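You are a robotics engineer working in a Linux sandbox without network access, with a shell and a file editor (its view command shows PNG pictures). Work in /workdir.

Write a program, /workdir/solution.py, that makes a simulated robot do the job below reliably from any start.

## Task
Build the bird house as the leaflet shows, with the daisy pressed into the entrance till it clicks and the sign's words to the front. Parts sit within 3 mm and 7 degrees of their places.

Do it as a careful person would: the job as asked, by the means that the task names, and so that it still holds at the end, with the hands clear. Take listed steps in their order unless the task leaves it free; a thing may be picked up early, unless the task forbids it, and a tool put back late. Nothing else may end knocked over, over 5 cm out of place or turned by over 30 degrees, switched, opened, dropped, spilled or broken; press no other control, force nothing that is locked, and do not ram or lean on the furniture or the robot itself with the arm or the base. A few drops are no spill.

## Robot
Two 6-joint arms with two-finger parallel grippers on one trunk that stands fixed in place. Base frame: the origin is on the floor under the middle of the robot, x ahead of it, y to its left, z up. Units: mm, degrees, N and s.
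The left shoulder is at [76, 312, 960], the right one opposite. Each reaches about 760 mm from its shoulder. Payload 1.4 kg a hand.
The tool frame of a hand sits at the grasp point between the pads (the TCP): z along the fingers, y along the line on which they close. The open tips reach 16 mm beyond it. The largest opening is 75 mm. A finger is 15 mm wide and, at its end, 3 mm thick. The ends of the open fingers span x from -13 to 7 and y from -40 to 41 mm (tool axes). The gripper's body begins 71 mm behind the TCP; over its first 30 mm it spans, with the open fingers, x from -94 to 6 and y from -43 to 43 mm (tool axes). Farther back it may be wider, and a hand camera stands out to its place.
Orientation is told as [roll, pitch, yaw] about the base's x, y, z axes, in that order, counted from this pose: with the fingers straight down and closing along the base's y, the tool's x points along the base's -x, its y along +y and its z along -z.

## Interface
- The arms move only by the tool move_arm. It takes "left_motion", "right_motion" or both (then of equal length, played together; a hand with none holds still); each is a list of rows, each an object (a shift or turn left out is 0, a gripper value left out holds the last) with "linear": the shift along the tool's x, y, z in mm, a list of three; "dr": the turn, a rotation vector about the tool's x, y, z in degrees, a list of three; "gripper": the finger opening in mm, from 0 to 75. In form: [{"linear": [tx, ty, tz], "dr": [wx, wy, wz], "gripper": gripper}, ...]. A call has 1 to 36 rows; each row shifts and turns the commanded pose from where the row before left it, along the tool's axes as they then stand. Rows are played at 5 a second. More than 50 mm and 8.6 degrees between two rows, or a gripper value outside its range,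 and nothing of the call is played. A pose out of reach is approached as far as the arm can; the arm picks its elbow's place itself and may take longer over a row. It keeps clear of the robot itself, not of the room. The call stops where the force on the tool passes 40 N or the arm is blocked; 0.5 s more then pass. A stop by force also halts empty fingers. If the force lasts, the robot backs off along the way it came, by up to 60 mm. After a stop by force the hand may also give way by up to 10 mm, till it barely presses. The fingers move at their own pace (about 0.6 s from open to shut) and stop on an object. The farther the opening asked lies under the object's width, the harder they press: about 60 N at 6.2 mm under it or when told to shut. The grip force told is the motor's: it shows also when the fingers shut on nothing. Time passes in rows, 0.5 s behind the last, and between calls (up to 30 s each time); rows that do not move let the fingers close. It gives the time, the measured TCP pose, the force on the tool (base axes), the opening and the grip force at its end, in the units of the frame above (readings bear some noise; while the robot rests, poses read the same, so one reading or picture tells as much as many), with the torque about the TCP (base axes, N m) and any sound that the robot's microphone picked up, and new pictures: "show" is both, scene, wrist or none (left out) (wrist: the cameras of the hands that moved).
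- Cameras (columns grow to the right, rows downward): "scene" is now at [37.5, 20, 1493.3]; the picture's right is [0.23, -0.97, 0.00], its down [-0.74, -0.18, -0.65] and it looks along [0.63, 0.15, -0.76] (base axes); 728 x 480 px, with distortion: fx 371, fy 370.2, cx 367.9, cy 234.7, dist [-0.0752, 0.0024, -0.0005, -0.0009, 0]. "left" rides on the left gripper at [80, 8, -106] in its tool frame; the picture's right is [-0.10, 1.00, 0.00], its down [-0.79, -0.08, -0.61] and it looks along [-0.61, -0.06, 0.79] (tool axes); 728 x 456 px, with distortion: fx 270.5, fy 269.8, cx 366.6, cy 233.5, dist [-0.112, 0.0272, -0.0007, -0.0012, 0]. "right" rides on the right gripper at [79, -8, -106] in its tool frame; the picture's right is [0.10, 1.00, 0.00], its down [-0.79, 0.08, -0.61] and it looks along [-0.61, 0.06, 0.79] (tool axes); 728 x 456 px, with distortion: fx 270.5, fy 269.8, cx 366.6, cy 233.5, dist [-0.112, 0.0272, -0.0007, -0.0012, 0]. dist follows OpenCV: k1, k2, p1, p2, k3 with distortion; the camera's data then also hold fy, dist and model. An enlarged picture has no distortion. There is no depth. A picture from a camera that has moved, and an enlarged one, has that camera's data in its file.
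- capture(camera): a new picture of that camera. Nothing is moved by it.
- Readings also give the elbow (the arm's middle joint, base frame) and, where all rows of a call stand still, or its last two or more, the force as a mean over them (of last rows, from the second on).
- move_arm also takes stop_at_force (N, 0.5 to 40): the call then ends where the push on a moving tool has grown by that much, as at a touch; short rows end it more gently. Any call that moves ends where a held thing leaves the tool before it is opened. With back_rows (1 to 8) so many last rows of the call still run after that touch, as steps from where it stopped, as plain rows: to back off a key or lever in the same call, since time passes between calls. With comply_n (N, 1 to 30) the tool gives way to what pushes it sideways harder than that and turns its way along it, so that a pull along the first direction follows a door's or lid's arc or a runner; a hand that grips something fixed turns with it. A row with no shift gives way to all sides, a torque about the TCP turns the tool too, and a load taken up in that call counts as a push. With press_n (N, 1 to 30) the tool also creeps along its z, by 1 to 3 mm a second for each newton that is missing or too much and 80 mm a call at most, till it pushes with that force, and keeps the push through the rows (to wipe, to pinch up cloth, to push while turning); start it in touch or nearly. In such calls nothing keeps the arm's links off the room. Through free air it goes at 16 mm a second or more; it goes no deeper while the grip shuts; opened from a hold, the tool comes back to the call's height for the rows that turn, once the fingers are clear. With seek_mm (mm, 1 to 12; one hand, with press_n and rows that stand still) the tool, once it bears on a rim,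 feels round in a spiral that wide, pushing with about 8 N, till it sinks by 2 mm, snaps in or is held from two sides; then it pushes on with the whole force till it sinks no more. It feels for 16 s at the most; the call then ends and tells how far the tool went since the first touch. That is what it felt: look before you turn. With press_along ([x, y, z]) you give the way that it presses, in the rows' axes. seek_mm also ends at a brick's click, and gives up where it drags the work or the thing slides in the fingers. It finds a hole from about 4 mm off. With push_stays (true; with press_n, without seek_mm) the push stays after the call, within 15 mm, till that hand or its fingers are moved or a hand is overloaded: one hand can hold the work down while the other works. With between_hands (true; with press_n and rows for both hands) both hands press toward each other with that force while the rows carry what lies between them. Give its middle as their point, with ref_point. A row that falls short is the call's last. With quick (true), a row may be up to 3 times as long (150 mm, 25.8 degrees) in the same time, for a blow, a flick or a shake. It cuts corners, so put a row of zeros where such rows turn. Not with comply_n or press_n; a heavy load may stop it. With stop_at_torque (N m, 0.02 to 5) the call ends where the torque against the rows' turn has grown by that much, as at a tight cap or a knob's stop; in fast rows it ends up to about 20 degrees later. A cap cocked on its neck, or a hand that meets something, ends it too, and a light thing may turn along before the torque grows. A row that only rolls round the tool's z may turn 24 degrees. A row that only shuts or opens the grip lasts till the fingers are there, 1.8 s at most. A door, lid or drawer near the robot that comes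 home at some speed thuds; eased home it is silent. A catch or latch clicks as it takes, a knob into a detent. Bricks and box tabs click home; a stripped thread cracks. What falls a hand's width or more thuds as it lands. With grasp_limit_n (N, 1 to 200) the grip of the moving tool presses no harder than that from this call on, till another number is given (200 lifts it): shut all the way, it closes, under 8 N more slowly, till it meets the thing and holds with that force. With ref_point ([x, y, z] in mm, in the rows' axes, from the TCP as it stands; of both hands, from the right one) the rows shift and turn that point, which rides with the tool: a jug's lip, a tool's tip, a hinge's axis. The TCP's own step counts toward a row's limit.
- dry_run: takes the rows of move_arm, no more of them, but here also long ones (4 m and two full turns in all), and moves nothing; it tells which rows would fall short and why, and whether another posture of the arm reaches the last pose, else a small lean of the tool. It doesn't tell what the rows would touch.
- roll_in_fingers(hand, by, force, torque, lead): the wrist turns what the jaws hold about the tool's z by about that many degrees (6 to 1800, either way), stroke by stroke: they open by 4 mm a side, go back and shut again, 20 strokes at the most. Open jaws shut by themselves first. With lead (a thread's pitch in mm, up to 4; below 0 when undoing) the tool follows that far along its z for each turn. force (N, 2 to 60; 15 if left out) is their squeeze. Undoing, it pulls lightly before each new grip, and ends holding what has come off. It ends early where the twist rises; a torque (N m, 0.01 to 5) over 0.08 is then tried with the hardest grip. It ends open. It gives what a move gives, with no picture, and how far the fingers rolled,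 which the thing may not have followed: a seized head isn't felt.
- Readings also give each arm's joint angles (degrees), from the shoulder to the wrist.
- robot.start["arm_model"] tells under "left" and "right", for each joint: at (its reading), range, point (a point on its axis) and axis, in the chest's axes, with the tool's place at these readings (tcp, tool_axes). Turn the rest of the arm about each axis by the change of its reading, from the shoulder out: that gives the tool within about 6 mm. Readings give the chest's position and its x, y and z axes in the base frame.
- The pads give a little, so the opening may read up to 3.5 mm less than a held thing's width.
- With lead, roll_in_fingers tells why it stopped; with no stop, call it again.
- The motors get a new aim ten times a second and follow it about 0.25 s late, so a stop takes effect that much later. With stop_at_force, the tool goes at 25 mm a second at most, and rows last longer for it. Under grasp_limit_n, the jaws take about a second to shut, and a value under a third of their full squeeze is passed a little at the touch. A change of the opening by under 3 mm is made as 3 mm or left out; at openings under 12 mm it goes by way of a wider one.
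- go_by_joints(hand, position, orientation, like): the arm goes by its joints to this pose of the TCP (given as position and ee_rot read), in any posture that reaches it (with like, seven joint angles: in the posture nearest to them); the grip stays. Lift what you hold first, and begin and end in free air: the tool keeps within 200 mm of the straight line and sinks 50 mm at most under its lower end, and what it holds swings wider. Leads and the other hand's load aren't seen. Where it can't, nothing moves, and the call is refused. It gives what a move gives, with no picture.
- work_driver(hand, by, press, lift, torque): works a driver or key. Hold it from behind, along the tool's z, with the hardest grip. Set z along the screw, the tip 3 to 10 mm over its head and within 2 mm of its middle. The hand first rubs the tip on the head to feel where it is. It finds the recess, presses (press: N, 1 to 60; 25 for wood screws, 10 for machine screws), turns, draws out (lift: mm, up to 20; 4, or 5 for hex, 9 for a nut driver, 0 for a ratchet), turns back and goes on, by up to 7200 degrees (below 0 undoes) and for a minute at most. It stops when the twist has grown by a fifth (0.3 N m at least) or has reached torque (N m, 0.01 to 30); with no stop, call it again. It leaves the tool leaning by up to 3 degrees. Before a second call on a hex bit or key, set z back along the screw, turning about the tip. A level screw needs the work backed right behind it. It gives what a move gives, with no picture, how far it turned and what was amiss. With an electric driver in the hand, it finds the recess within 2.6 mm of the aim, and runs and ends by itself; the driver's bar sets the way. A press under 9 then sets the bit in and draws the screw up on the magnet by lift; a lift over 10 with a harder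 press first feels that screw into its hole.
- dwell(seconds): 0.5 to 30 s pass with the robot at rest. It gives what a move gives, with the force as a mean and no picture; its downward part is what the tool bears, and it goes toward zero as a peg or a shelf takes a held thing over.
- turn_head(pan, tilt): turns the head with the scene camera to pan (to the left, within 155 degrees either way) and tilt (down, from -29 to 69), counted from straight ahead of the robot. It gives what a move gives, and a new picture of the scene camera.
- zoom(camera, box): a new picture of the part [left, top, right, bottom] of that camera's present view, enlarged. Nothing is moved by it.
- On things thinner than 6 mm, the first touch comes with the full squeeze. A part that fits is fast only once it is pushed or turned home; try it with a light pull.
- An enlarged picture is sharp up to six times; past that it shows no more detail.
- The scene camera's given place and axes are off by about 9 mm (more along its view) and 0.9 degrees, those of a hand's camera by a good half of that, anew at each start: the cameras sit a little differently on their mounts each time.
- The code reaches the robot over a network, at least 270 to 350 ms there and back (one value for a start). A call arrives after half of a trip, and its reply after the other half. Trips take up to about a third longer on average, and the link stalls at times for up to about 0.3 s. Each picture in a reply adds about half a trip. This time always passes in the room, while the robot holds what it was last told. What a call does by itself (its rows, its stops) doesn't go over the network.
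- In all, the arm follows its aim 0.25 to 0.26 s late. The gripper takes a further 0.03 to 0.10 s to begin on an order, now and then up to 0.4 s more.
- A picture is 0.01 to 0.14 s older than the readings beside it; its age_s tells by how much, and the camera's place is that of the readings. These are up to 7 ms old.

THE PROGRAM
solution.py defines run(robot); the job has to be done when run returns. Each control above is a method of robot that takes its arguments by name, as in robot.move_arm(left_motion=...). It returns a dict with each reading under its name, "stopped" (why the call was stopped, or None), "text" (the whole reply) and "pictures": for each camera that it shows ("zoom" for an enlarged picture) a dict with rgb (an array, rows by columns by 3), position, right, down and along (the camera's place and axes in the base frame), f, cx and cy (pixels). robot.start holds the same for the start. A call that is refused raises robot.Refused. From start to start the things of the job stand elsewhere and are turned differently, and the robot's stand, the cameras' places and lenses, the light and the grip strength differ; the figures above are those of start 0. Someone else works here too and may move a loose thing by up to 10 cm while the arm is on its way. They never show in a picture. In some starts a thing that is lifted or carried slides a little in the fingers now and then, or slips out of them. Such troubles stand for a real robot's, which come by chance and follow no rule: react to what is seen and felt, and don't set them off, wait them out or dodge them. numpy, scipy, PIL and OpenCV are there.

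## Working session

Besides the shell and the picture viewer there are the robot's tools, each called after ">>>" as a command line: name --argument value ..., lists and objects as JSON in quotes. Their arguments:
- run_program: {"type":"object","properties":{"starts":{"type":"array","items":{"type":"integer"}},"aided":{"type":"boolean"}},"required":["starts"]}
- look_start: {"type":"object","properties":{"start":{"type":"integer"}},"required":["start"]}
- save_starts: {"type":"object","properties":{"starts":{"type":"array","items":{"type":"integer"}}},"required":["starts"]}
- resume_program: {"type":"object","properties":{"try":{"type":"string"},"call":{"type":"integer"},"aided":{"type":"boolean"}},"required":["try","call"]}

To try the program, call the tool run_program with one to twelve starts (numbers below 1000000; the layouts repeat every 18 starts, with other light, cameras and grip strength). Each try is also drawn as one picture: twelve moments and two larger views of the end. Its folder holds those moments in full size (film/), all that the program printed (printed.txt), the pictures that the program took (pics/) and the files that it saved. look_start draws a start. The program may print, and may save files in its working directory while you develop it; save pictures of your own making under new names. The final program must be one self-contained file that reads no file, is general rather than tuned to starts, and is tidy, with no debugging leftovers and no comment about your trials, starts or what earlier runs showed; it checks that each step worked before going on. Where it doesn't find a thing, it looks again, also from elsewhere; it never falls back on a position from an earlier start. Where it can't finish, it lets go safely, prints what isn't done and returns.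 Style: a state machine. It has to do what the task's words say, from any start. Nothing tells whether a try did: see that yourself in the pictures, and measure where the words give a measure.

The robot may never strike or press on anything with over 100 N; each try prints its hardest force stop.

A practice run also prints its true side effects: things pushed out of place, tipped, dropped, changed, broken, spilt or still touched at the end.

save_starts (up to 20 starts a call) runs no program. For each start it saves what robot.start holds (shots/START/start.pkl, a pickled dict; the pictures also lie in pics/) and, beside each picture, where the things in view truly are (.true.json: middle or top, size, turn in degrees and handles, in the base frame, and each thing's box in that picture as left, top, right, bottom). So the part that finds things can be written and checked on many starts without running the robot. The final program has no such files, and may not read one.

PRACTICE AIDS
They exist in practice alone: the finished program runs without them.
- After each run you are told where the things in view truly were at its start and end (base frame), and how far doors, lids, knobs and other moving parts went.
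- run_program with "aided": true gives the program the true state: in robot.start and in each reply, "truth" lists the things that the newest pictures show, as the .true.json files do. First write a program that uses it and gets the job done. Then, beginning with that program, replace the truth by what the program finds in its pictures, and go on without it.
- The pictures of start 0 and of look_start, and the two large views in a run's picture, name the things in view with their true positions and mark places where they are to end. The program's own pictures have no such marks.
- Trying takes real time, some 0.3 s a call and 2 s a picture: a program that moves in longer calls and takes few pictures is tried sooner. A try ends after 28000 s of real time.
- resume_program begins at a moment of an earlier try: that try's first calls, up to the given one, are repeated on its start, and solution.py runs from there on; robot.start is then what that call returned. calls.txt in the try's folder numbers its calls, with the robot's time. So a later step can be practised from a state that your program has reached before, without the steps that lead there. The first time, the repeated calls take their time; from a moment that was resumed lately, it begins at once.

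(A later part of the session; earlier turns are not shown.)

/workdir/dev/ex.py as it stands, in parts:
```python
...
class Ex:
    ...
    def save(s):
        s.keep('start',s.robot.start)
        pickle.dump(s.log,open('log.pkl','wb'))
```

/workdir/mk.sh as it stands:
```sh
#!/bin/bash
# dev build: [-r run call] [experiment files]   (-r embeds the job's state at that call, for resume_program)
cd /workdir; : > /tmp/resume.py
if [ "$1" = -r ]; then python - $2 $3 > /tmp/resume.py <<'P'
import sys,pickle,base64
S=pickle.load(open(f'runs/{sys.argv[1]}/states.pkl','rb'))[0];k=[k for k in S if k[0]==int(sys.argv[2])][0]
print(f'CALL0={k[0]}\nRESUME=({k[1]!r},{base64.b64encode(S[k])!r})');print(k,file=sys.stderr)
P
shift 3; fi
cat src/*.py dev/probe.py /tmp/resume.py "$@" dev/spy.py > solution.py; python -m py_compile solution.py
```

>>> run_program --starts '[1008,1009,1010,1011,1012,1013,1014,1015,1016,1017,1018,1019]'

```text
start 1008: the program ran to its end; ended at 1299 s after 708 calls; force stops 0; side effects: none; picture: runs/052_start1008/film.png
truly, at the start (base frame, mm): lawn plate middle [487.0, 36.0, 758.0], turned -91.0 degrees; corner post middle [377.0, 444.0, 812.0], turned -96.0 degrees; corner post middle [370.0, 374.0, 812.0], turned -96.0 degrees; corner post middle [362.0, 304.0, 812.0], turned -96.0 degrees; corner post middle [355.0, 235.0, 812.0], turned -96.0 degrees; side wall middle [462.0, 395.0, 806.0], turned -96.0 degrees; side wall middle [449.0, 265.0, 806.0], turned -96.0 degrees; plain gable middle [572.0, 384.0, 833.0], turned -96.0 degrees; entrance gable middle [558.0, 254.0, 833.0], turned -96.0 degrees; pitched roof middle [573.0, -189.0, 802.0], turned -89.0 degrees; picket fence middle [382.0, -154.0, 782.0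], turned -89.0 degrees; picket fence middle [385.0, -254.0, 782.0], turned -89.0 degrees; garden sign middle [467.0, -332.0, 800.0], turned -89.0 degrees; wooden bird middle [582.0, -333.0, 779.0], turned -89.0 degrees; daisy ring middle [467.0, -214.0, 768.0], turned -94.0 degrees; roof board middle [494.0, -236.0, 759.0], turned -89.0 degrees
truly, at the end (base frame, mm): lawn plate middle [433.0, 30.0, 758.0], turned -90.0 degrees; corner post middle [414.0, -13.0, 811.0], turned -90.0 degrees; corner post middle [498.0, 72.0, 811.0], turned -90.0 degrees; corner post middle [498.0, -12.0, 811.0], turned -91.0 degrees; corner post middle [414.0, 72.0, 811.0], turned -88.0 degrees; side wall middle [456.0, 72.0, 816.0], turned 180.0 degrees; side wall middle [456.0, -13.0, 816.0], turned -179.0 degrees; plain gable middle [498.0, 30.0, 843.0], turned -90.0 degrees; entrance gable middle [414.0, 29.0, 843.0], turned -90.0 degrees; pitched roof middle [456.0, 30.0, 900.0], turned -89.0 degrees; picket fence middle [366.0, 89.0, 780.0], turned -90.0 degrees; picket fence middle [365.0, -30.0, 780.0], turned -91.0 degrees; garden sign middle [387.0, 103.0, 798.0], turned -91.0 degrees; wooden bird middle [456.0, 31.0, 957.0], turned -90.0 degrees; daisy ring middle [408.0, 29.0, 850.0], turned 90.0 degrees; art brush middle [340.0, -540.0, 755.0], turned -90.0 degrees
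The bird house is built.

start 1009: the program ran to its end; ended at 1597 s after 821 calls; force stops 0; side effects: none; picture: runs/052_start1009/film.png
truly, at the start (base frame, mm): lawn plate middle [385.0, 25.0, 758.0], turned -6.0 degrees; corner post middle [282.0, 452.0, 812.0], turned -88.0 degrees; corner post middle [285.0, 382.0, 812.0], turned -88.0 degrees; corner post middle [287.0, 312.0, 812.0], turned -88.0 degrees; corner post middle [290.0, 242.0, 812.0], turned -88.0 degrees; side wall middle [373.0, 415.0, 806.0], turned -88.0 degrees; side wall middle [379.0, 285.0, 806.0], turned -88.0 degrees; plain gable middle [483.0, 420.0, 833.0], turned -88.0 degrees; entrance gable middle [488.0, 290.0, 833.0], turned -88.0 degrees; pitched roof middle [490.0, -195.0, 802.0], turned -89.0 degrees; picket fence middle [299.0, -159.0, 782.0], turned -89.0 degrees; picket fence middle [302.0, -259.0, 782.0], turned -89.0 degrees; garden sign middle [383.0, -337.0, 800.0], turned -89.0 degrees; wooden bird middle [458.0, -357.0, 763.0], turned 107.0 degrees; daisy ring middle [386.0, -142.0, 768.0], turned -2.0 degrees; roof board middle [411.0, -241.0, 759.0], turned -89.0 degrees
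truly, at the end (base frame, mm): lawn plate middle [435.0, 27.0, 758.0], turned -91.0 degrees; corner post middle [415.0, -15.0, 811.0], turned 179.0 degrees; corner post middle [416.0, 69.0, 811.0], turned -179.0 degrees; entrance gable middle [415.0, 27.0, 843.0], turned -91.0 degrees; pitched roof middle [457.0, 26.0, 900.0], turned -90.0 degrees; picket fence middle [368.0, 88.0, 780.0], turned -91.0 degrees; picket fence middle [366.0, -33.0, 780.0], turned -90.0 degrees; garden sign middle [390.0, 100.0, 798.0], turned -91.0 degrees; wooden bird middle [457.0, 28.0, 957.0], turned -90.0 degrees; daisy ring middle [410.0, 27.0, 850.0], turned -91.0 degrees; art brush middle [240.0, -540.0, 755.0], turned -90.0 degrees; gel swatch tile middle [340.0, -540.0, 751.0], turned -90.0 degrees; gel swatch tile middle [340.0, -450.0, 751.0], turned -90.0 degrees; gel pot lid middle [350.0, -680.0, 783.0], turned -90.0 degrees; gel pot middle [350.0, -680.0, 768.0], turned -90.0 degrees; sixty second key middle [507.0, -539.0, 849.0], slid to -0.0 (shut 0.0, open 2.0)
truly, parts that move: thirty second key slides from 0 (shut) to 2 (open) mm: -0 at the start, -0 to -0 on the way, -0 at the end; sixty second key slides from 0 (shut) to 2 (open) mm: -0 at the start, -0 to -0 on the way, -0 at the end
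Setback: the fingers are stopped short of the entrance gable.
Setback: the sign does not reach down as far as it seemed to.
The bird house is built.

start 1010: the program ran to its end; ended at 1314 s after 717 calls; force stops 0; side effects: none; picture: runs/052_start1010/film.png
truly, at the start (base frame, mm): lawn plate middle [557.0, 98.0, 758.0], turned 179.0 degrees; corner post middle [420.0, 497.0, 812.0], turned -90.0 degrees; corner post middle [420.0, 427.0, 812.0], turned -90.0 degrees; corner post middle [421.0, 357.0, 812.0], turned -90.0 degrees; corner post middle [421.0, 287.0, 812.0], turned -90.0 degrees; side wall middle [510.0, 457.0, 806.0], turned -90.0 degrees; side wall middle [511.0, 327.0, 806.0], turned -90.0 degrees; plain gable middle [620.0, 458.0, 833.0], turned -90.0 degrees; entrance gable middle [621.0, 328.0, 833.0], turned -90.0 degrees; pitched roof middle [615.0, -149.0, 802.0], turned -92.0 degrees; picket fence middle [427.0, -103.0, 782.0], turned -92.0 degrees; picket fence middle [423.0, -203.0, 782.0], turned -92.0 degrees; garden sign middle [501.0, -285.0, 800.0], turned -92.0 degrees; wooden bird middle [674.0, -299.0, 778.0], turned -23.0 degrees; daisy ring middle [494.0, -148.0, 768.0], turned 70.0 degrees; art brush middle [390.0, -490.0, 755.0], turned -90.0 degrees
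truly, at the end (base frame, mm): lawn plate middle [451.0, 73.0, 758.0], turned -90.0 degrees; corner post middle [431.0, 115.0, 811.0], turned -89.0 degrees; corner post middle [431.0, 31.0, 811.0], turned -2.0 degrees; entrance gable middle [432.0, 74.0, 843.0], turned -90.0 degrees; pitched roof middle [473.0, 73.0, 900.0], turned -90.0 degrees; picket fence middle [383.0, 133.0, 780.0], turned -90.0 degrees; picket fence middle [383.0, 13.0, 780.0], turned -90.0 degrees; garden sign middle [405.0, 146.0, 798.0], turned -90.0 degrees; wooden bird middle [473.0, 75.0, 957.0], turned -91.0 degrees; daisy ring middle [426.0, 74.0, 850.0], turned 90.0 degrees; art brush middle [390.0, -490.0, 755.0], turned -90.0 degrees; gel pot lid middle [500.0, -630.0, 783.0], turned -90.0 degrees; gel swatch tile middle [490.0, -490.0, 751.0], turned -90.0 degrees; gel pot middle [500.0, -630.0, 768.0], turned -90.0 degrees; gel swatch tile middle [490.0, -400.0, 751.0], turned -90.0 degrees; wall board middle [530.0, 392.0, 763.0], turned -90.0 degrees
truly, parts that move: thirty second key slides from 0 (shut) to 2 (open) mm: -0 at the start, -0 to -0 on the way, -0 at the end; sixty second key slides from 0 (shut) to 2 (open) mm: -0 at the start, -0 to -0 on the way, -0 at the end
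The bird house is built.

start 1011: the program ran to its end; ended at 1387 s after 719 calls; force stops 0; side effects: none; picture: runs/052_start1011/film.png
truly, at the start (base frame, mm): lawn plate middle [331.0, 16.0, 758.0], turned -99.0 degrees; corner post middle [224.0, 416.0, 812.0], turned -92.0 degrees; corner post middle [221.0, 346.0, 812.0], turned -92.0 degrees; corner post middle [218.0, 276.0, 812.0], turned -92.0 degrees; corner post middle [216.0, 206.0, 812.0], turned -92.0 degrees; side wall middle [312.0, 372.0, 806.0], turned -92.0 degrees; side wall middle [307.0, 242.0, 806.0], turned -92.0 degrees; plain gable middle [422.0, 368.0, 833.0], turned -92.0 degrees; entrance gable middle [417.0, 238.0, 833.0], turned -92.0 degrees; pitched roof middle [436.0, -233.0, 802.0], turned -96.0 degrees; picket fence middle [252.0, -172.0, 782.0], turned -96.0 degrees; picket fence middle [241.0, -271.0, 782.0], turned -96.0 degrees; garden sign middle [311.0, -360.0, 800.0], turned -96.0 degrees; wooden bird middle [425.0, -376.0, 779.0], turned -96.0 degrees; daisy ring middle [325.0, -214.0, 768.0], turned 32.0 degrees; roof board middle [352.0, -269.0, 759.0], turned -96.0 degrees
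truly, at the end (base frame, mm): lawn plate middle [426.0, 28.0, 758.0], turned -89.0 degrees; corner post middle [407.0, -14.0, 811.0], turned 180.0 degrees; corner post middle [406.0, 70.0, 811.0], turned -88.0 degrees; entrance gable middle [407.0, 28.0, 843.0], turned -89.0 degrees; pitched roof middle [447.0, 29.0, 900.0], turned -89.0 degrees; picket fence middle [357.0, 87.0, 780.0], turned -89.0 degrees; picket fence middle [360.0, -33.0, 780.0], turned -89.0 degrees; garden sign middle [379.0, 100.0, 798.0], turned -89.0 degrees; wooden bird middle [447.0, 30.0, 957.0], turned -90.0 degrees; daisy ring middle [401.0, 28.0, 850.0], turned -89.0 degrees; art brush middle [190.0, -590.0, 755.0], turned -90.0 degrees; gel swatch tile middle [290.0, -500.0, 751.0], turned -90.0 degrees; gel swatch tile middle [290.0, -590.0, 751.0], turned -90.0 degrees; thirty second key middle [457.0, -559.0, 849.0], slid to -0.0 (shut 0.0, open 2.0); sixty second key middle [457.0, -589.0, 849.0], slid to -0.0 (shut 0.0, open 2.0); gel pot lid middle [300.0, -730.0, 783.0], turned -90.0 degrees
truly, parts that move: thirty second key slides from 0 (shut) to 2 (open) mm: -0 at the start, -0 to -0 on the way, -0 at the end; sixty second key slides from 0 (shut) to 2 (open) mm: -0 at the start, -0 to -0 on the way, -0 at the end
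The bird house is built.

start 1012: the program ran to its end; ended at 1479 s after 787 calls; force stops 0; side effects: none; picture: runs/052_start1012/film.png
truly, at the start (base frame, mm): lawn plate middle [410.0, 16.0, 758.0], turned -88.0 degrees; corner post middle [288.0, 426.0, 812.0], turned -93.0 degrees; corner post middle [285.0, 356.0, 812.0], turned -93.0 degrees; corner post middle [282.0, 287.0, 812.0], turned -93.0 degrees; corner post middle [278.0, 217.0, 812.0], turned -93.0 degrees; side wall middle [376.0, 382.0, 806.0], turned -93.0 degrees; side wall middle [370.0, 252.0, 806.0], turned -93.0 degrees; plain gable middle [486.0, 377.0, 833.0], turned -93.0 degrees; entrance gable middle [480.0, 247.0, 833.0], turned -93.0 degrees; pitched roof middle [486.0, -233.0, 802.0], turned -91.0 degrees; picket fence middle [297.0, -188.0, 782.0], turned -91.0 degrees; picket fence middle [295.0, -288.0, 782.0], turned -91.0 degrees; garden sign middle [373.0, -370.0, 800.0], turned -91.0 degrees; wooden bird middle [538.0, -393.0, 778.0], turned -162.0 degrees; daisy ring middle [354.0, -225.0, 768.0], turned -152.0 degrees; roof board middle [405.0, -276.0, 759.0], turned -91.0 degrees
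truly, at the end (base frame, mm): lawn plate middle [437.0, 27.0, 758.0], turned -89.0 degrees; corner post middle [417.0, -15.0, 811.0], turned 179.0 degrees; corner post middle [416.0, 69.0, 811.0], turned 3.0 degrees; entrance gable middle [417.0, 27.0, 843.0], turned -90.0 degrees; pitched roof middle [458.0, 28.0, 900.0], turned -89.0 degrees; picket fence middle [368.0, 86.0, 780.0], turned -91.0 degrees; picket fence middle [369.0, -33.0, 780.0], turned -89.0 degrees; garden sign middle [390.0, 100.0, 798.0], turned -90.0 degrees; wooden bird middle [458.0, 29.0, 957.0], turned -88.0 degrees; daisy ring middle [412.0, 27.0, 850.0], turned 90.0 degrees; art brush middle [240.0, -590.0, 755.0], turned -90.0 degrees; gel swatch tile middle [340.0, -500.0, 751.0], turned -90.0 degrees; gel swatch tile middle [340.0, -590.0, 751.0], turned -90.0 degrees; thirty second key middle [507.0, -559.0, 849.0], slid to -0.0 (shut 0.0, open 2.0); gel pot lid middle [350.0, -730.0, 783.0], turned -90.0 degrees; sixty second key middle [507.0, -589.0, 849.0], slid to -0.0 (shut 0.0, open 2.0)
truly, parts that move: thirty second key slides from 0 (shut) to 2 (open) mm: -0 at the start, -0 to -0 on the way, -0 at the end; sixty second key slides from 0 (shut) to 2 (open) mm: -0 at the start, -0 to -0 on the way, -0 at the end
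The bird house is built.

start 1013: the program ran to its end; ended at 1140 s after 567 calls; force stops 0; side effects: none; picture: runs/052_start1013/film.png
truly, at the start (base frame, mm): lawn plate middle [438.0, 105.0, 758.0], turned -94.0 degrees; corner post middle [337.0, 483.0, 812.0], turned -88.0 degrees; corner post middle [339.0, 413.0, 812.0], turned -88.0 degrees; corner post middle [341.0, 343.0, 812.0], turned -88.0 degrees; corner post middle [343.0, 273.0, 812.0], turned -88.0 degrees; side wall middle [428.0, 446.0, 806.0], turned -88.0 degrees; side wall middle [432.0, 316.0, 806.0], turned -88.0 degrees; plain gable middle [538.0, 449.0, 833.0], turned -88.0 degrees; entrance gable middle [542.0, 319.0, 833.0], turned -88.0 degrees; pitched roof middle [516.0, -145.0, 802.0], turned -90.0 degrees; picket fence middle [326.0, -105.0, 782.0], turned -90.0 degrees; picket fence middle [326.0, -205.0, 782.0], turned -90.0 degrees; garden sign middle [406.0, -285.0, 800.0], turned -90.0 degrees; wooden bird middle [521.0, -288.0, 779.0], turned -90.0 degrees; daisy ring middle [412.0, -183.0, 768.0], turned -94.0 degrees; art brush middle [290.0, -490.0, 755.0], turned -90.0 degrees
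truly, at the end (base frame, mm): lawn plate middle [421.0, 74.0, 758.0], turned -87.0 degrees; corner post middle [404.0, 32.0, 811.0], turned -87.0 degrees; corner post middle [483.0, 119.0, 811.0], turned -87.0 degrees; corner post middle [488.0, 36.0, 811.0], turned -87.0 degrees; corner post middle [399.0, 115.0, 811.0], turned -87.0 degrees; side wall middle [445.0, 34.0, 816.0], turned -177.0 degrees; side wall middle [432.0, 309.0, 814.0], turned -88.0 degrees; plain gable middle [538.0, 449.0, 833.0], turned -88.0 degrees; entrance gable middle [542.0, 319.0, 833.0], turned -88.0 degrees; pitched roof middle [516.0, -145.0, 802.0], turned -90.0 degrees; picket fence middle [326.0, -105.0, 782.0], turned -90.0 degrees; picket fence middle [326.0, -205.0, 782.0], turned -90.0 degrees; garden sign middle [406.0, -285.0, 800.0], turned -90.0 degrees; wooden bird middle [521.0, -288.0, 779.0], turned -90.0 degrees; daisy ring middle [412.0, -183.0, 768.0], turned -94.0 degrees; art brush middle [290.0, -490.0, 755.0], turned -90.0 degrees
Setback: the side wall is not to be seen in its place.
Setback: the side wall is not to be seen in the fingers.
Setback: the side wall has slid in the fingers.
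Setback: the side wall has slid in the fingers.
Setback: the side wall is not to be seen in its place.
Setback: the side wall cannot be brought to its place.
Setback: the side wall cannot be brought to its place.
Setback: the side wall cannot be brought to its place.
Setback: the side wall cannot be brought to its place.
Setback: the side wall cannot be brought to its place.
Not done: side wall, plain gable, entrance gable, daisy, sign, fence, fence, roof, bird.

start 1014: the program ran to its end; ended at 1518 s after 768 calls; force stops 0; side effects: none; picture: runs/052_start1014/film.png
truly, at the start (base frame, mm): lawn plate middle [396.0, -26.0, 758.0], turned 15.0 degrees; corner post middle [233.0, 387.0, 812.0], turned -86.0 degrees; corner post middle [238.0, 317.0, 812.0], turned -86.0 degrees; corner post middle [243.0, 247.0, 812.0], turned -86.0 degrees; corner post middle [248.0, 177.0, 812.0], turned -86.0 degrees; side wall middle [326.0, 353.0, 806.0], turned -86.0 degrees; side wall middle [335.0, 223.0, 806.0], turned -86.0 degrees; plain gable middle [436.0, 361.0, 833.0], turned -86.0 degrees; entrance gable middle [445.0, 231.0, 833.0], turned -86.0 degrees; pitched roof middle [442.0, -221.0, 799.0], turned -4.0 degrees; picket fence middle [235.0, -210.0, 782.0], turned -90.0 degrees; picket fence middle [235.0, -310.0, 782.0], turned -90.0 degrees; garden sign middle [315.0, -390.0, 800.0], turned -90.0 degrees; wooden bird middle [430.0, -394.0, 779.0], turned -90.0 degrees; daisy ring middle [199.0, -391.0, 768.0], turned 156.0 degrees; roof board middle [345.0, -295.0, 759.0], turned -90.0 degrees
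truly, at the end (base frame, mm): lawn plate middle [431.0, 34.0, 758.0], turned -91.0 degrees; corner post middle [410.0, -8.0, 811.0], turned 179.0 degrees; corner post middle [412.0, 77.0, 811.0], turned -179.0 degrees; entrance gable middle [411.0, 34.0, 843.0], turned -92.0 degrees; pitched roof middle [452.0, 34.0, 900.0], turned -90.0 degrees; picket fence middle [364.0, 95.0, 780.0], turned -91.0 degrees; picket fence middle [362.0, -24.0, 780.0], turned 89.0 degrees; garden sign middle [386.0, 108.0, 798.0], turned -90.0 degrees; wooden bird middle [452.0, 35.0, 957.0], turned -91.0 degrees; daisy ring middle [405.0, 34.0, 850.0], turned -91.0 degrees; art brush middle [190.0, -590.0, 755.0], turned -90.0 degrees; gel swatch tile middle [290.0, -500.0, 751.0], turned -90.0 degrees; gel swatch tile middle [290.0, -590.0, 751.0], turned -90.0 degrees; thirty second key middle [457.0, -559.0, 849.0], slid to -0.0 (shut 0.0, open 2.0); sixty second key middle [457.0, -589.0, 849.0], slid to -0.0 (shut 0.0, open 2.0); gel pot lid middle [300.0, -730.0, 783.0], turned -90.0 degrees
truly, parts that move: thirty second key slides from 0 (shut) to 2 (open) mm: -0 at the start, -0 to -0 on the way, -0 at the end; sixty second key slides from 0 (shut) to 2 (open) mm: -0 at the start, -0 to -0 on the way, -0 at the end
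Setback: the fingers are stopped short of the daisy.
The bird house is built.

start 1015: the program ran to its end; ended at 1517 s after 789 calls; force stops 0; side effects: none; picture: runs/052_start1015/film.png
truly, at the start (base frame, mm): lawn plate middle [478.0, -51.0, 758.0], turned -11.0 degrees; corner post middle [381.0, 350.0, 812.0], turned -89.0 degrees; corner post middle [382.0, 280.0, 812.0], turned -89.0 degrees; corner post middle [383.0, 210.0, 812.0], turned -89.0 degrees; corner post middle [384.0, 140.0, 812.0], turned -89.0 degrees; side wall middle [472.0, 311.0, 806.0], turned -89.0 degrees; side wall middle [473.0, 181.0, 806.0], turned -89.0 degrees; plain gable middle [582.0, 312.0, 833.0], turned -89.0 degrees; entrance gable middle [583.0, 182.0, 833.0], turned -89.0 degrees; pitched roof middle [575.0, -300.0, 802.0], turned -90.0 degrees; picket fence middle [385.0, -260.0, 782.0], turned -90.0 degrees; picket fence middle [385.0, -360.0, 782.0], turned -90.0 degrees; garden sign middle [465.0, -440.0, 800.0], turned -90.0 degrees; wooden bird middle [650.0, -454.0, 772.0], turned 34.0 degrees; daisy ring middle [350.0, -466.0, 768.0], turned -155.0 degrees; art brush middle [340.0, -640.0, 755.0], turned -90.0 degrees
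truly, at the end (base frame, mm): lawn plate middle [433.0, -25.0, 758.0], turned -92.0 degrees; corner post middle [412.0, -66.0, 811.0], turned -93.0 degrees; corner post middle [499.0, 15.0, 811.0], turned 177.0 degrees; corner post middle [495.0, -69.0, 811.0], turned -91.0 degrees; corner post middle [414.0, 18.0, 811.0], turned 180.0 degrees; side wall middle [457.0, 16.0, 816.0], turned 178.0 degrees; side wall middle [453.0, -68.0, 816.0], turned 178.0 degrees; plain gable middle [497.0, -26.0, 843.0], turned -92.0 degrees; entrance gable middle [413.0, -24.0, 843.0], turned -92.0 degrees; pitched roof middle [454.0, -25.0, 900.0], turned -92.0 degrees; picket fence middle [368.0, 38.0, 780.0], turned -92.0 degrees; picket fence middle [363.0, -82.0, 780.0], turned -92.0 degrees; garden sign middle [390.0, 50.0, 798.0], turned -92.0 degrees; wooden bird middle [454.0, -24.0, 957.0], turned -91.0 degrees; daisy ring middle [408.0, -24.0, 850.0], turned -92.0 degrees; art brush middle [340.0, -640.0, 755.0], turned -90.0 degrees
truly, parts that move: thirty second key slides from 0 (shut) to 2 (open) mm: -0 at the start, -0 to -0 on the way, -0 at the end
Setback: the roof is not where it was.
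Setback: the fingers are stopped short of the bird.
The bird house is built.

start 1016: the program ran to its end; ended at 1394 s after 726 calls; force stops 0; side effects: none; picture: runs/052_start1016/film.png
truly, at the start (base frame, mm): lawn plate middle [533.0, 44.0, 758.0], turned 106.0 degrees; corner post middle [436.0, 457.0, 812.0], turned -86.0 degrees; corner post middle [440.0, 387.0, 812.0], turned -86.0 degrees; corner post middle [445.0, 317.0, 812.0], turned -86.0 degrees; corner post middle [449.0, 247.0, 812.0], turned -86.0 degrees; side wall middle [528.0, 423.0, 806.0], turned -86.0 degrees; side wall middle [536.0, 293.0, 806.0], turned -86.0 degrees; plain gable middle [638.0, 429.0, 833.0], turned -86.0 degrees; entrance gable middle [646.0, 300.0, 833.0], turned -86.0 degrees; pitched roof middle [625.0, -200.0, 802.0], turned -90.0 degrees; picket fence middle [435.0, -160.0, 782.0], turned -90.0 degrees; picket fence middle [435.0, -260.0, 782.0], turned -90.0 degrees; garden sign middle [515.0, -340.0, 800.0], turned -90.0 degrees; wooden bird middle [702.0, -363.0, 772.0], turned -160.0 degrees; daisy ring middle [505.0, -170.0, 768.0], turned -90.0 degrees; art brush middle [390.0, -540.0, 755.0], turned -90.0 degrees
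truly, at the end (base frame, mm): lawn plate middle [469.0, 33.0, 758.0], turned -90.0 degrees; corner post middle [449.0, 75.0, 811.0], turned -88.0 degrees; corner post middle [449.0, -10.0, 811.0], turned 90.0 degrees; entrance gable middle [449.0, 32.0, 843.0], turned -90.0 degrees; pitched roof middle [491.0, 33.0, 900.0], turned -89.0 degrees; picket fence middle [401.0, 93.0, 780.0], turned -90.0 degrees; picket fence middle [401.0, -27.0, 780.0], turned -90.0 degrees; garden sign middle [423.0, 106.0, 798.0], turned -91.0 degrees; wooden bird middle [491.0, 34.0, 957.0], turned -94.0 degrees; daisy ring middle [444.0, 32.0, 850.0], turned -163.0 degrees; art brush middle [390.0, -540.0, 755.0], turned -90.0 degrees; gel swatch tile middle [490.0, -540.0, 751.0], turned -90.0 degrees; gel swatch tile middle [490.0, -450.0, 751.0], turned -90.0 degrees; gel pot lid middle [500.0, -680.0, 783.0], turned -90.0 degrees; gel pot middle [500.0, -680.0, 768.0], turned -90.0 degrees
truly, parts that move: thirty second key slides from 0 (shut) to 2 (open) mm: -0 at the start, -0 to -0 on the way, -0 at the end; sixty second key slides from 0 (shut) to 2 (open) mm: -0 at the start, -0 to -0 on the way, -0 at the end
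The bird house is built.

start 1017: the program ran to its end; ended at 1520 s after 792 calls; force stops 0; side effects: none; picture: runs/052_start1017/film.png
truly, at the start (base frame, mm): lawn plate middle [477.0, -12.0, 758.0], turned 6.0 degrees; corner post middle [381.0, 370.0, 812.0], turned -84.0 degrees; corner post middle [388.0, 300.0, 812.0], turned -84.0 degrees; corner post middle [395.0, 230.0, 812.0], turned -84.0 degrees; corner post middle [402.0, 161.0, 812.0], turned -84.0 degrees; side wall middle [475.0, 339.0, 806.0], turned -84.0 degrees; side wall middle [488.0, 209.0, 806.0], turned -84.0 degrees; plain gable middle [584.0, 350.0, 833.0], turned -84.0 degrees; entrance gable middle [597.0, 220.0, 833.0], turned -84.0 degrees; pitched roof middle [559.0, -237.0, 802.0], turned -88.0 degrees; picket fence middle [368.0, -202.0, 782.0], turned -88.0 degrees; picket fence middle [370.0, -302.0, 782.0], turned -88.0 degrees; garden sign middle [452.0, -380.0, 800.0], turned -88.0 degrees; daisy ring middle [426.0, -289.0, 768.0], turned -77.0 degrees; roof board middle [480.0, -284.0, 759.0], turned -88.0 degrees; wall board middle [501.0, 276.0, 763.0], turned -84.0 degrees
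truly, at the end (base frame, mm): lawn plate middle [431.0, 22.0, 758.0], turned -90.0 degrees; corner post middle [411.0, -20.0, 811.0], turned -92.0 degrees; corner post middle [411.0, 65.0, 811.0], turned 90.0 degrees; entrance gable middle [411.0, 22.0, 843.0], turned -90.0 degrees; pitched roof middle [453.0, 23.0, 900.0], turned -89.0 degrees; picket fence middle [363.0, 83.0, 780.0], turned -90.0 degrees; picket fence middle [363.0, -38.0, 780.0], turned -89.0 degrees; garden sign middle [386.0, 96.0, 798.0], turned -91.0 degrees; wooden bird middle [453.0, 24.0, 957.0], turned -89.0 degrees; daisy ring middle [405.0, 22.0, 850.0], turned -44.0 degrees; art brush middle [340.0, -590.0, 755.0], turned -90.0 degrees; gel swatch tile middle [440.0, -500.0, 751.0], turned -90.0 degrees; gel swatch tile middle [440.0, -590.0, 751.0], turned -90.0 degrees; gel pot lid middle [450.0, -730.0, 783.0], turned -90.0 degrees; gel pot middle [450.0, -730.0, 768.0], turned -90.0 degrees; blue t-shirt middle [421.0, 793.0, 782.0], its own corners (two of the hem, then the upper outer ends) [[426.0, 714.0, 751.0], [417.0, 786.0, 751.0], [519.0, 842.0, 751.0], [344.0, 738.0, 751.0]], the middle of its top edge [443.0, 877.0, 755.0], 21% lying open
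truly, parts that move: thirty second key slides from 0 (shut) to 2 (open) mm: -0 at the start, -0 to -0 on the way, -0 at the end; sixty second key slides from 0 (shut) to 2 (open) mm: -0 at the start, -0 to -0 on the way, -0 at the end
The bird house is built.

start 1018: the program ran to its end; ended at 1353 s after 711 calls; force stops 0; side effects: none; picture: runs/052_start1018/film.png
truly, at the start (base frame, mm): lawn plate middle [501.0, 76.0, 758.0], turned -93.0 degrees; corner post middle [386.0, 466.0, 812.0], turned -95.0 degrees; corner post middle [380.0, 396.0, 812.0], turned -95.0 degrees; corner post middle [375.0, 327.0, 812.0], turned -95.0 degrees; corner post middle [369.0, 257.0, 812.0], turned -95.0 degrees; side wall middle [473.0, 419.0, 806.0], turned -95.0 degrees; side wall middle [462.0, 289.0, 806.0], turned -95.0 degrees; plain gable middle [582.0, 410.0, 833.0], turned -95.0 degrees; entrance gable middle [572.0, 281.0, 833.0], turned -95.0 degrees; pitched roof middle [584.0, -189.0, 802.0], turned -88.0 degrees; picket fence middle [393.0, -155.0, 782.0], turned -88.0 degrees; picket fence middle [396.0, -255.0, 782.0], turned -88.0 degrees; garden sign middle [478.0, -332.0, 800.0], turned -88.0 degrees; wooden bird middle [624.0, -337.0, 778.0], turned -149.0 degrees; daisy ring middle [473.0, -212.0, 768.0], turned -177.0 degrees; art brush middle [340.0, -540.0, 755.0], turned -90.0 degrees
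truly, at the end (base frame, mm): lawn plate middle [430.0, 33.0, 758.0], turned -92.0 degrees; corner post middle [409.0, -9.0, 811.0], turned -92.0 degrees; corner post middle [412.0, 75.0, 811.0], turned -91.0 degrees; entrance gable middle [411.0, 33.0, 843.0], turned -92.0 degrees; pitched roof middle [452.0, 32.0, 900.0], turned -91.0 degrees; picket fence middle [364.0, 95.0, 780.0], turned -92.0 degrees; picket fence middle [361.0, -25.0, 780.0], turned -92.0 degrees; garden sign middle [387.0, 107.0, 798.0], turned -92.0 degrees; wooden bird middle [452.0, 33.0, 957.0], turned -91.0 degrees; daisy ring middle [406.0, 33.0, 850.0], turned 88.0 degrees; art brush middle [340.0, -540.0, 755.0], turned -90.0 degrees; gel swatch tile middle [440.0, -540.0, 751.0], turned -90.0 degrees; gel swatch tile middle [440.0, -450.0, 751.0], turned -90.0 degrees; gel pot lid middle [450.0, -680.0, 783.0], turned -90.0 degrees; gel pot middle [450.0, -680.0, 768.0], turned -90.0 degrees; wall board middle [487.0, 353.0, 763.0], turned -95.0 degrees
truly, parts that move: thirty second key slides from 0 (shut) to 2 (open) mm: -0 at the start, -0 to -0 on the way, -0 at the end; sixty second key slides from 0 (shut) to 2 (open) mm: -0 at the start, -0 to -0 on the way, -0 at the end
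Setback: the side wall is not to be seen in its place.
Setback: the roof sticks on its way in.
The bird house is built.

start 1019: the program ran to its end; ended at 1447 s after 733 calls; force stops 0; side effects: none; picture: runs/052_start1019/film.png
truly, at the start (base frame, mm): lawn plate middle [550.0, -13.0, 758.0], turned 92.0 degrees; corner post middle [415.0, 366.0, 812.0], turned -84.0 degrees; corner post middle [423.0, 296.0, 812.0], turned -84.0 degrees; corner post middle [431.0, 227.0, 812.0], turned -84.0 degrees; corner post middle [439.0, 157.0, 812.0], turned -84.0 degrees; side wall middle [509.0, 336.0, 806.0], turned -84.0 degrees; side wall middle [524.0, 207.0, 806.0], turned -84.0 degrees; plain gable middle [619.0, 348.0, 833.0], turned -84.0 degrees; entrance gable middle [633.0, 219.0, 833.0], turned -84.0 degrees; pitched roof middle [613.0, -246.0, 802.0], turned -91.0 degrees; picket fence middle [424.0, -203.0, 782.0], turned -91.0 degrees; picket fence middle [422.0, -303.0, 782.0], turned -91.0 degrees; garden sign middle [501.0, -384.0, 800.0], turned -91.0 degrees; wooden bird middle [656.0, -378.0, 778.0], turned 24.0 degrees; daisy ring middle [501.0, -268.0, 768.0], turned -120.0 degrees; art brush middle [390.0, -590.0, 755.0], turned -90.0 degrees
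truly, at the end (base frame, mm): lawn plate middle [452.0, 19.0, 758.0], turned -90.0 degrees; corner post middle [432.0, 61.0, 811.0], turned -88.0 degrees; corner post middle [516.0, 61.0, 811.0], turned -91.0 degrees; corner post middle [516.0, -23.0, 811.0], turned -179.0 degrees; corner post middle [431.0, -23.0, 811.0], turned 90.0 degrees; side wall middle [475.0, 61.0, 816.0], turned 180.0 degrees; side wall middle [474.0, -24.0, 816.0], turned 180.0 degrees; plain gable middle [516.0, 19.0, 843.0], turned -90.0 degrees; entrance gable middle [431.0, 18.0, 843.0], turned -90.0 degrees; pitched roof middle [473.0, 19.0, 900.0], turned -90.0 degrees; picket fence middle [384.0, 80.0, 780.0], turned -91.0 degrees; picket fence middle [384.0, -40.0, 780.0], turned -90.0 degrees; garden sign middle [406.0, 92.0, 798.0], turned -91.0 degrees; wooden bird middle [473.0, 20.0, 957.0], turned -90.0 degrees; daisy ring middle [426.0, 18.0, 850.0], turned 89.0 degrees; art brush middle [390.0, -590.0, 755.0], turned -90.0 degrees
truly, parts that move: thirty second key slides from 0 (shut) to 2 (open) mm: -0 at the start, -0 to -0 on the way, -0 at the end
The bird house is built.
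```

```bash
cd /workdir && ls runs/052_start1013 && ls runs/052_start1013/pics | wc -l && sed -n '225,330p' runs/052_start1013/calls.txt | cut -c1-130
```

```text
calls.txt
film
film.png
pics
printed.txt
solution.py
480
225 419.5 s move_arm
226 420.8 s move_arm
227 423.3 s move_arm
228 423.6 s capture
229 424.2 s zoom
230 433.1 s move_arm
231 436.0 s move_arm
232 437.3 s turn_head
233 437.9 s zoom
234 439.2 s zoom
235 439.8 s zoom
236 446.5 s move_arm
237 446.9 s capture
238 447.6 s zoom
239 449.4 s move_arm
240 450.4 s move_arm
241 451.5 s move_arm
242 452.5 s move_arm
243 453.6 s move_arm
244 454.7 s move_arm
245 456.7 s move_arm
246 457.8 s move_arm
247 458.9 s move_arm
248 459.9 s move_arm
249 461.7 s move_arm
250 463.8 s move_arm
251 469.3 s move_arm
252 469.7 s capture
253 470.2 s zoom
254 472.7 s move_arm
255 474.3 s move_arm
256 474.7 s capture
257 475.2 s zoom
258 477.4 s move_arm
259 479.0 s move_arm
260 479.4 s capture
261 479.9 s zoom
262 482.2 s move_arm
263 483.9 s move_arm
264 484.2 s capture
265 484.8 s zoom
266 487.1 s move_arm
267 488.8 s move_arm
268 490.4 s move_arm
269 491.7 s move_arm
270 492.0 s capture
271 492.6 s zoom
272 494.8 s move_arm
273 496.1 s move_arm
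274 497.4 s move_arm
275 498.9 s move_arm
276 500.5 s move_arm
277 502.2 s move_arm
278 503.8 s move_arm
279 505.5 s move_arm
280 507.2 s move_arm
281 508.8 s move_arm
282 510.1 s move_arm
283 511.4 s move_arm
284 512.4 s move_arm
285 513.5 s move_arm
286 516.0 s move_arm
287 516.3 s capture
288 516.8 s zoom
289 518.8 s move_arm
290 519.1 s capture
291 519.6 s zoom
292 528.2 s move_arm
293 529.6 s turn_head
294 530.2 s zoom
295 531.0 s zoom
296 531.6 s zoom
297 532.2 s zoom
298 541.4 s move_arm
299 543.5 s move_arm
300 543.8 s capture
301 544.8 s zoom
302 546.6 s move_arm
303 548.7 s move_arm
304 549.7 s move_arm
305 550.9 s move_arm
306 551.9 s move_arm
307 553.0 s move_arm
308 554.3 s move_arm
309 556.7 s move_arm
310 557.8 s move_arm
311 558.9 s move_arm
312 559.9 s move_arm
313 561.2 s move_arm
314 563.6 s move_arm
315 571.9 s move_arm
316 574.1 s move_arm
317 575.5 s turn_head
318 576.0 s zoom
319 577.2 s zoom
320 586.5 s move_arm
321 588.5 s move_arm
322 588.9 s capture
323 590.0 s zoom
324 591.8 s move_arm
325 593.9 s move_arm
326 595.0 s move_arm
327 596.2 s move_arm
328 599.1 s move_arm
329 600.1 s move_arm
330 601.2 s move_arm
```

View /workdir/runs/052_start1013/film.png

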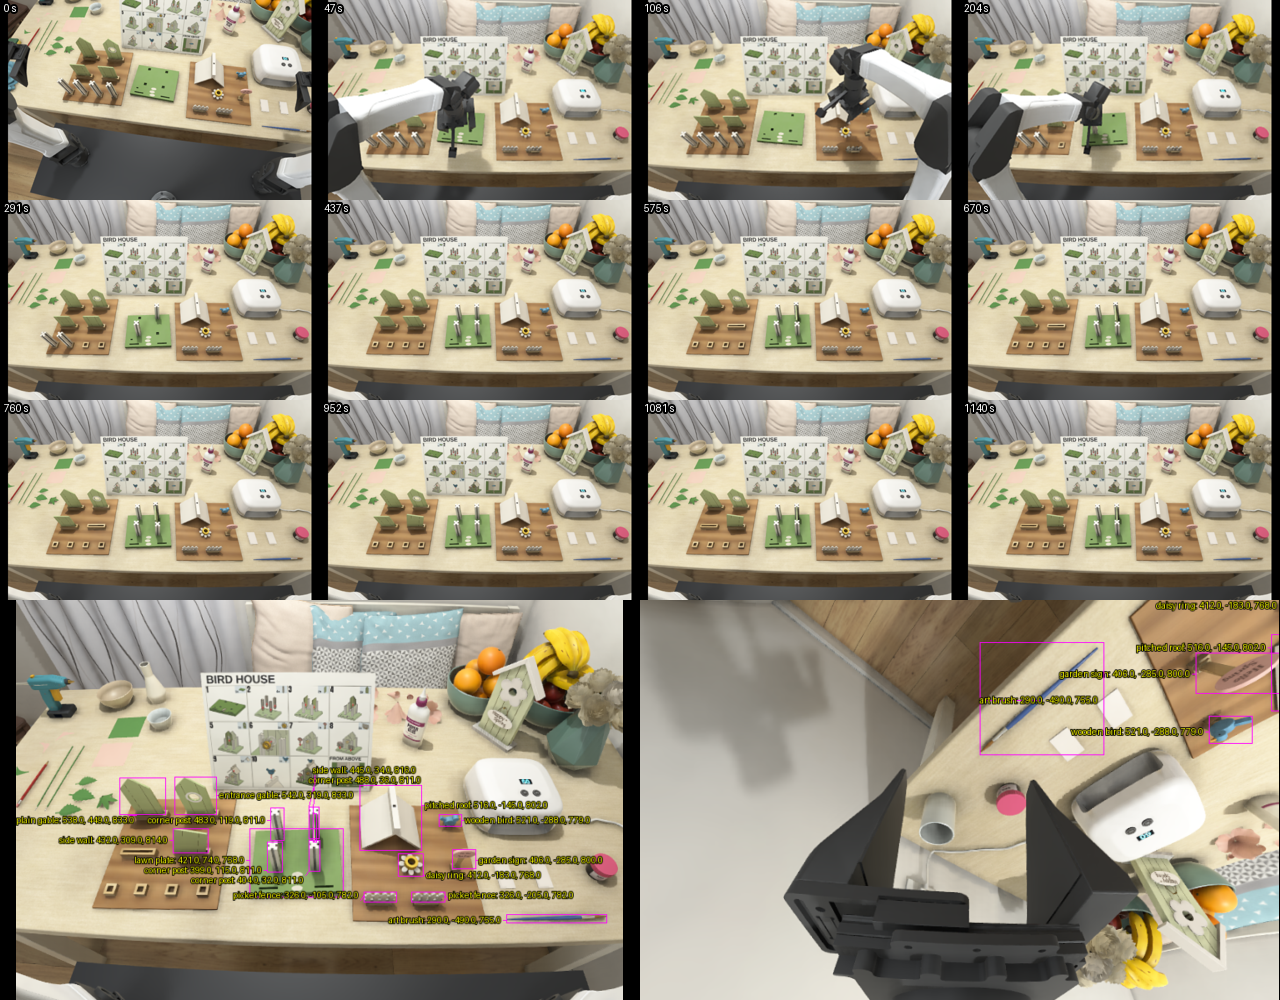

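```bash
cd /workdir && ./mk.sh && cat sp.sh
```

```text
#!/bin/bash
# sp.sh run from to : short spy log
awk -v a=${2:-0} -v b=${3:-99999} '$1!="#"{n=$1} n>=a && n<=b' runs/$1/spy.txt | grep -v -E "^[0-9]+ (capture|zoom)" | sed 's/stopped=None {}//; s/move_arm//; s/_motion//; s/ g=[0-9.]*//; s/[{}'"'"']//g; s/, / /g; s/  */ /g' | cut -c1-${4:-200}
```

>>> run_program --starts '[1013]'

```text
start 1013: the program ran to its end; ended at 1302 s after 704 calls; force stops 0; side effects: none; picture: runs/053_start1013/film.png
truly, at the start (base frame, mm): lawn plate middle [438.0, 105.0, 758.0], turned -94.0 degrees; corner post middle [337.0, 483.0, 812.0], turned -88.0 degrees; corner post middle [339.0, 413.0, 812.0], turned -88.0 degrees; corner post middle [341.0, 343.0, 812.0], turned -88.0 degrees; corner post middle [343.0, 273.0, 812.0], turned -88.0 degrees; side wall middle [428.0, 446.0, 806.0], turned -88.0 degrees; side wall middle [432.0, 316.0, 806.0], turned -88.0 degrees; plain gable middle [538.0, 449.0, 833.0], turned -88.0 degrees; entrance gable middle [542.0, 319.0, 833.0], turned -88.0 degrees; pitched roof middle [516.0, -145.0, 802.0], turned -90.0 degrees; picket fence middle [326.0, -105.0, 782.0], turned -90.0 degrees; picket fence middle [326.0, -205.0, 782.0], turned -90.0 degrees; garden sign middle [406.0, -285.0, 800.0], turned -90.0 degrees; wooden bird middle [521.0, -288.0, 779.0], turned -90.0 degrees; daisy ring middle [412.0, -183.0, 768.0], turned -94.0 degrees; art brush middle [290.0, -490.0, 755.0], turned -90.0 degrees
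truly, at the end (base frame, mm): lawn plate middle [420.0, 70.0, 758.0], turned -88.0 degrees; corner post middle [401.0, 27.0, 811.0], turned -90.0 degrees; corner post middle [399.0, 111.0, 811.0], turned -87.0 degrees; entrance gable middle [400.0, 69.0, 843.0], turned -88.0 degrees; pitched roof middle [441.0, 71.0, 900.0], turned -88.0 degrees; picket fence middle [350.0, 128.0, 780.0], turned -89.0 degrees; picket fence middle [354.0, 8.0, 780.0], turned -88.0 degrees; garden sign middle [372.0, 142.0, 798.0], turned -89.0 degrees; wooden bird middle [441.0, 72.0, 957.0], turned -88.0 degrees; daisy ring middle [395.0, 69.0, 850.0], turned 91.0 degrees; art brush middle [290.0, -490.0, 755.0], turned -90.0 degrees; gel pot lid middle [400.0, -630.0, 783.0], turned -90.0 degrees; gel swatch tile middle [390.0, -490.0, 751.0], turned -90.0 degrees; gel pot middle [400.0, -630.0, 768.0], turned -90.0 degrees; gel swatch tile middle [390.0, -400.0, 751.0], turned -90.0 degrees; sixty second key middle [557.0, -489.0, 849.0], slid to -0.0 (shut 0.0, open 2.0)
truly, parts that move: thirty second key slides from 0 (shut) to 2 (open) mm: -0 at the start, -0 to -0 on the way, -0 at the end; sixty second key slides from 0 (shut) to 2 (open) mm: -0 at the start, -0 to -0 on the way, -0 at the end
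The bird house is built.
cpu 118.525729418 calls 704 t 1300.0
```

```bash
cd /workdir && ls runs/052_start1013/pics | grep png | sort -n | head -8; awk '{print $1":"$4}' runs/052_start1013/calls.txt | sed -n '286,600p' | sed 's/move_arm/m/; s/capture/C/; s/zoom/Z/; s/turn_head/HEAD/' | tr '\n' ' '; cat runs/052_start1013/pics/$(ls runs/052_start1013/pics | grep json | sort -n | sed -n 100p)
```

```text
000_left.png
000_right.png
000_scene.png
004_scene.png
005_zoom.png
006_zoom.png
007_zoom.png
008_zoom.png
286:m 287:C 288:Z 289:m 290:C 291:Z 292:m 293:HEAD 294:Z 295:Z 296:Z 297:Z 298:m 299:m 300:C 301:Z 302:m 303:m 304:m 305:m 306:m 307:m 308:m 309:m 310:m 311:m 312:m 313:m 314:m 315:m 316:m 317:HEAD 318:Z 319:Z 320:m 321:m 322:C 323:Z 324:m 325:m 326:m 327:m 328:m 329:m 330:m 331:m 332:m 333:m 334:m 335:m 336:m 337:m 338:HEAD 339:Z 340:Z 341:Z 342:m 343:m 344:C 345:Z 346:m 347:m 348:m 349:m 350:m 351:m 352:m 353:m 354:m 355:m 356:m 357:m 358:m 359:m 360:m 361:m 362:m 363:m 364:HEAD 365:Z 366:Z 367:Z 368:Z 369:Z 370:Z 371:Z 372:Z 373:m 374:m 375:C 376:Z 377:m 378:m 379:m 380:m 381:m 382:m 383:m 384:m 385:m 386:HEAD 387:Z 388:Z 389:Z 390:Z 391:m 392:m 393:C 394:Z 395:m 396:m 397:m 398:m 399:m 400:m 401:m 402:m 403:m 404:HEAD 405:Z 406:Z 407:Z 408:m 409:m 410:C 411:Z 412:m 413:m 414:m 415:m 416:m 417:m 418:m 419:m 420:HEAD 421:Z 422:Z 423:Z 424:Z 425:Z 426:Z 427:m 428:m 429:C 430:Z 431:m 432:m 433:m 434:m 435:m 436:m 437:C 438:Z 439:m 440:m 441:HEAD 442:Z 443:Z 444:m 445:m 446:C 447:Z 448:m 449:m 450:HEAD 451:Z 452:Z 453:m 454:m 455:C 456:Z 457:m 458:m 459:HEAD 460:Z 461:Z 462:m 463:C 464:Z 465:m 466:m 467:C 468:Z 469:m 470:m 471:m 472:m 473:m 474:C 475:Z 476:m 477:m 478:m 479:C 480:Z 481:m 482:m 483:m 484:m 485:m 486:m 487:m 488:m 489:C 490:Z 491:C 492:Z 493:m 494:HEAD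 495:Z 496:Z 497:Z 498:Z 499:Z 500:Z 501:Z 502:Z 503:Z 504:Z 505:Z 506:m 507:C 508:Z 509:m 510:m 511:m 512:m 513:m 514:m 515:m 516:m 517:m 518:m 519:m 520:m 521:C 522:Z 523:m 524:m 525:C 526:Z 527:m 528:m 529:C 530:Z 531:m 532:m 533:m 534:m 535:C 536:Z 537:m 538:m 539:m 540:m 541:m 542:m 543:m 544:m 545:m 546:m 547:m 548:m 549:C 550:Z 551:m 552:HEAD 553:Z 554:Z 555:Z 556:HEAD 557:Z 558:Z 559:HEAD 560:Z 561:Z 562:HEAD 563:Z 564:Z 565:HEAD 566:Z 567:Z {"position": [289.8, 43.1, 918.4], "right": [0.0594, 0.9896, 0.1309], "down": [0.4193, -0.1437, 0.8964], "along": [0.9059, 0.0016, -0.4235], "f": 775.2, "cx": 393.3, "cy": 639.7, "age_s": 0.035}
```

```bash
cd /workdir && cat src/*.py > solution.py && cat > /tmp/v.py <<'E'
import sys,glob
from PIL import Image,ImageDraw
run=sys.argv[1];want=list(map(int,sys.argv[2:]))
fs=sorted(glob.glob(f'/workdir/runs/{run}/pics/*.png'),key=lambda p:int(p.split('/')[-1].split('_')[0]));fs=[f for f in fs if '/000_' not in f]
ns=[int(l.split()[0]) for l in open(f'/workdir/runs/{run}/calls.txt') if l.split()[-1] in('capture','zoom','turn_head')]
F=dict(zip(ns,fs[len(fs)-len(ns):]))
c=3;W,H=520,326;o=Image.new('RGB',(W*c,H*((len(want)+c-1)//c)))
for i,n in enumerate(want):
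    m=Image.open(F[n]).convert('RGB').resize((W,H));ImageDraw.Draw(m).text((4,4),str(n),fill='red');o.paste(m,(i%c*W,i//c*H))
o.save('/tmp/m.png')
E
python /tmp/v.py 052_start1013 288 291 297 301 323 345 376 394 411 430 438 447
```

```text
(no output)
```

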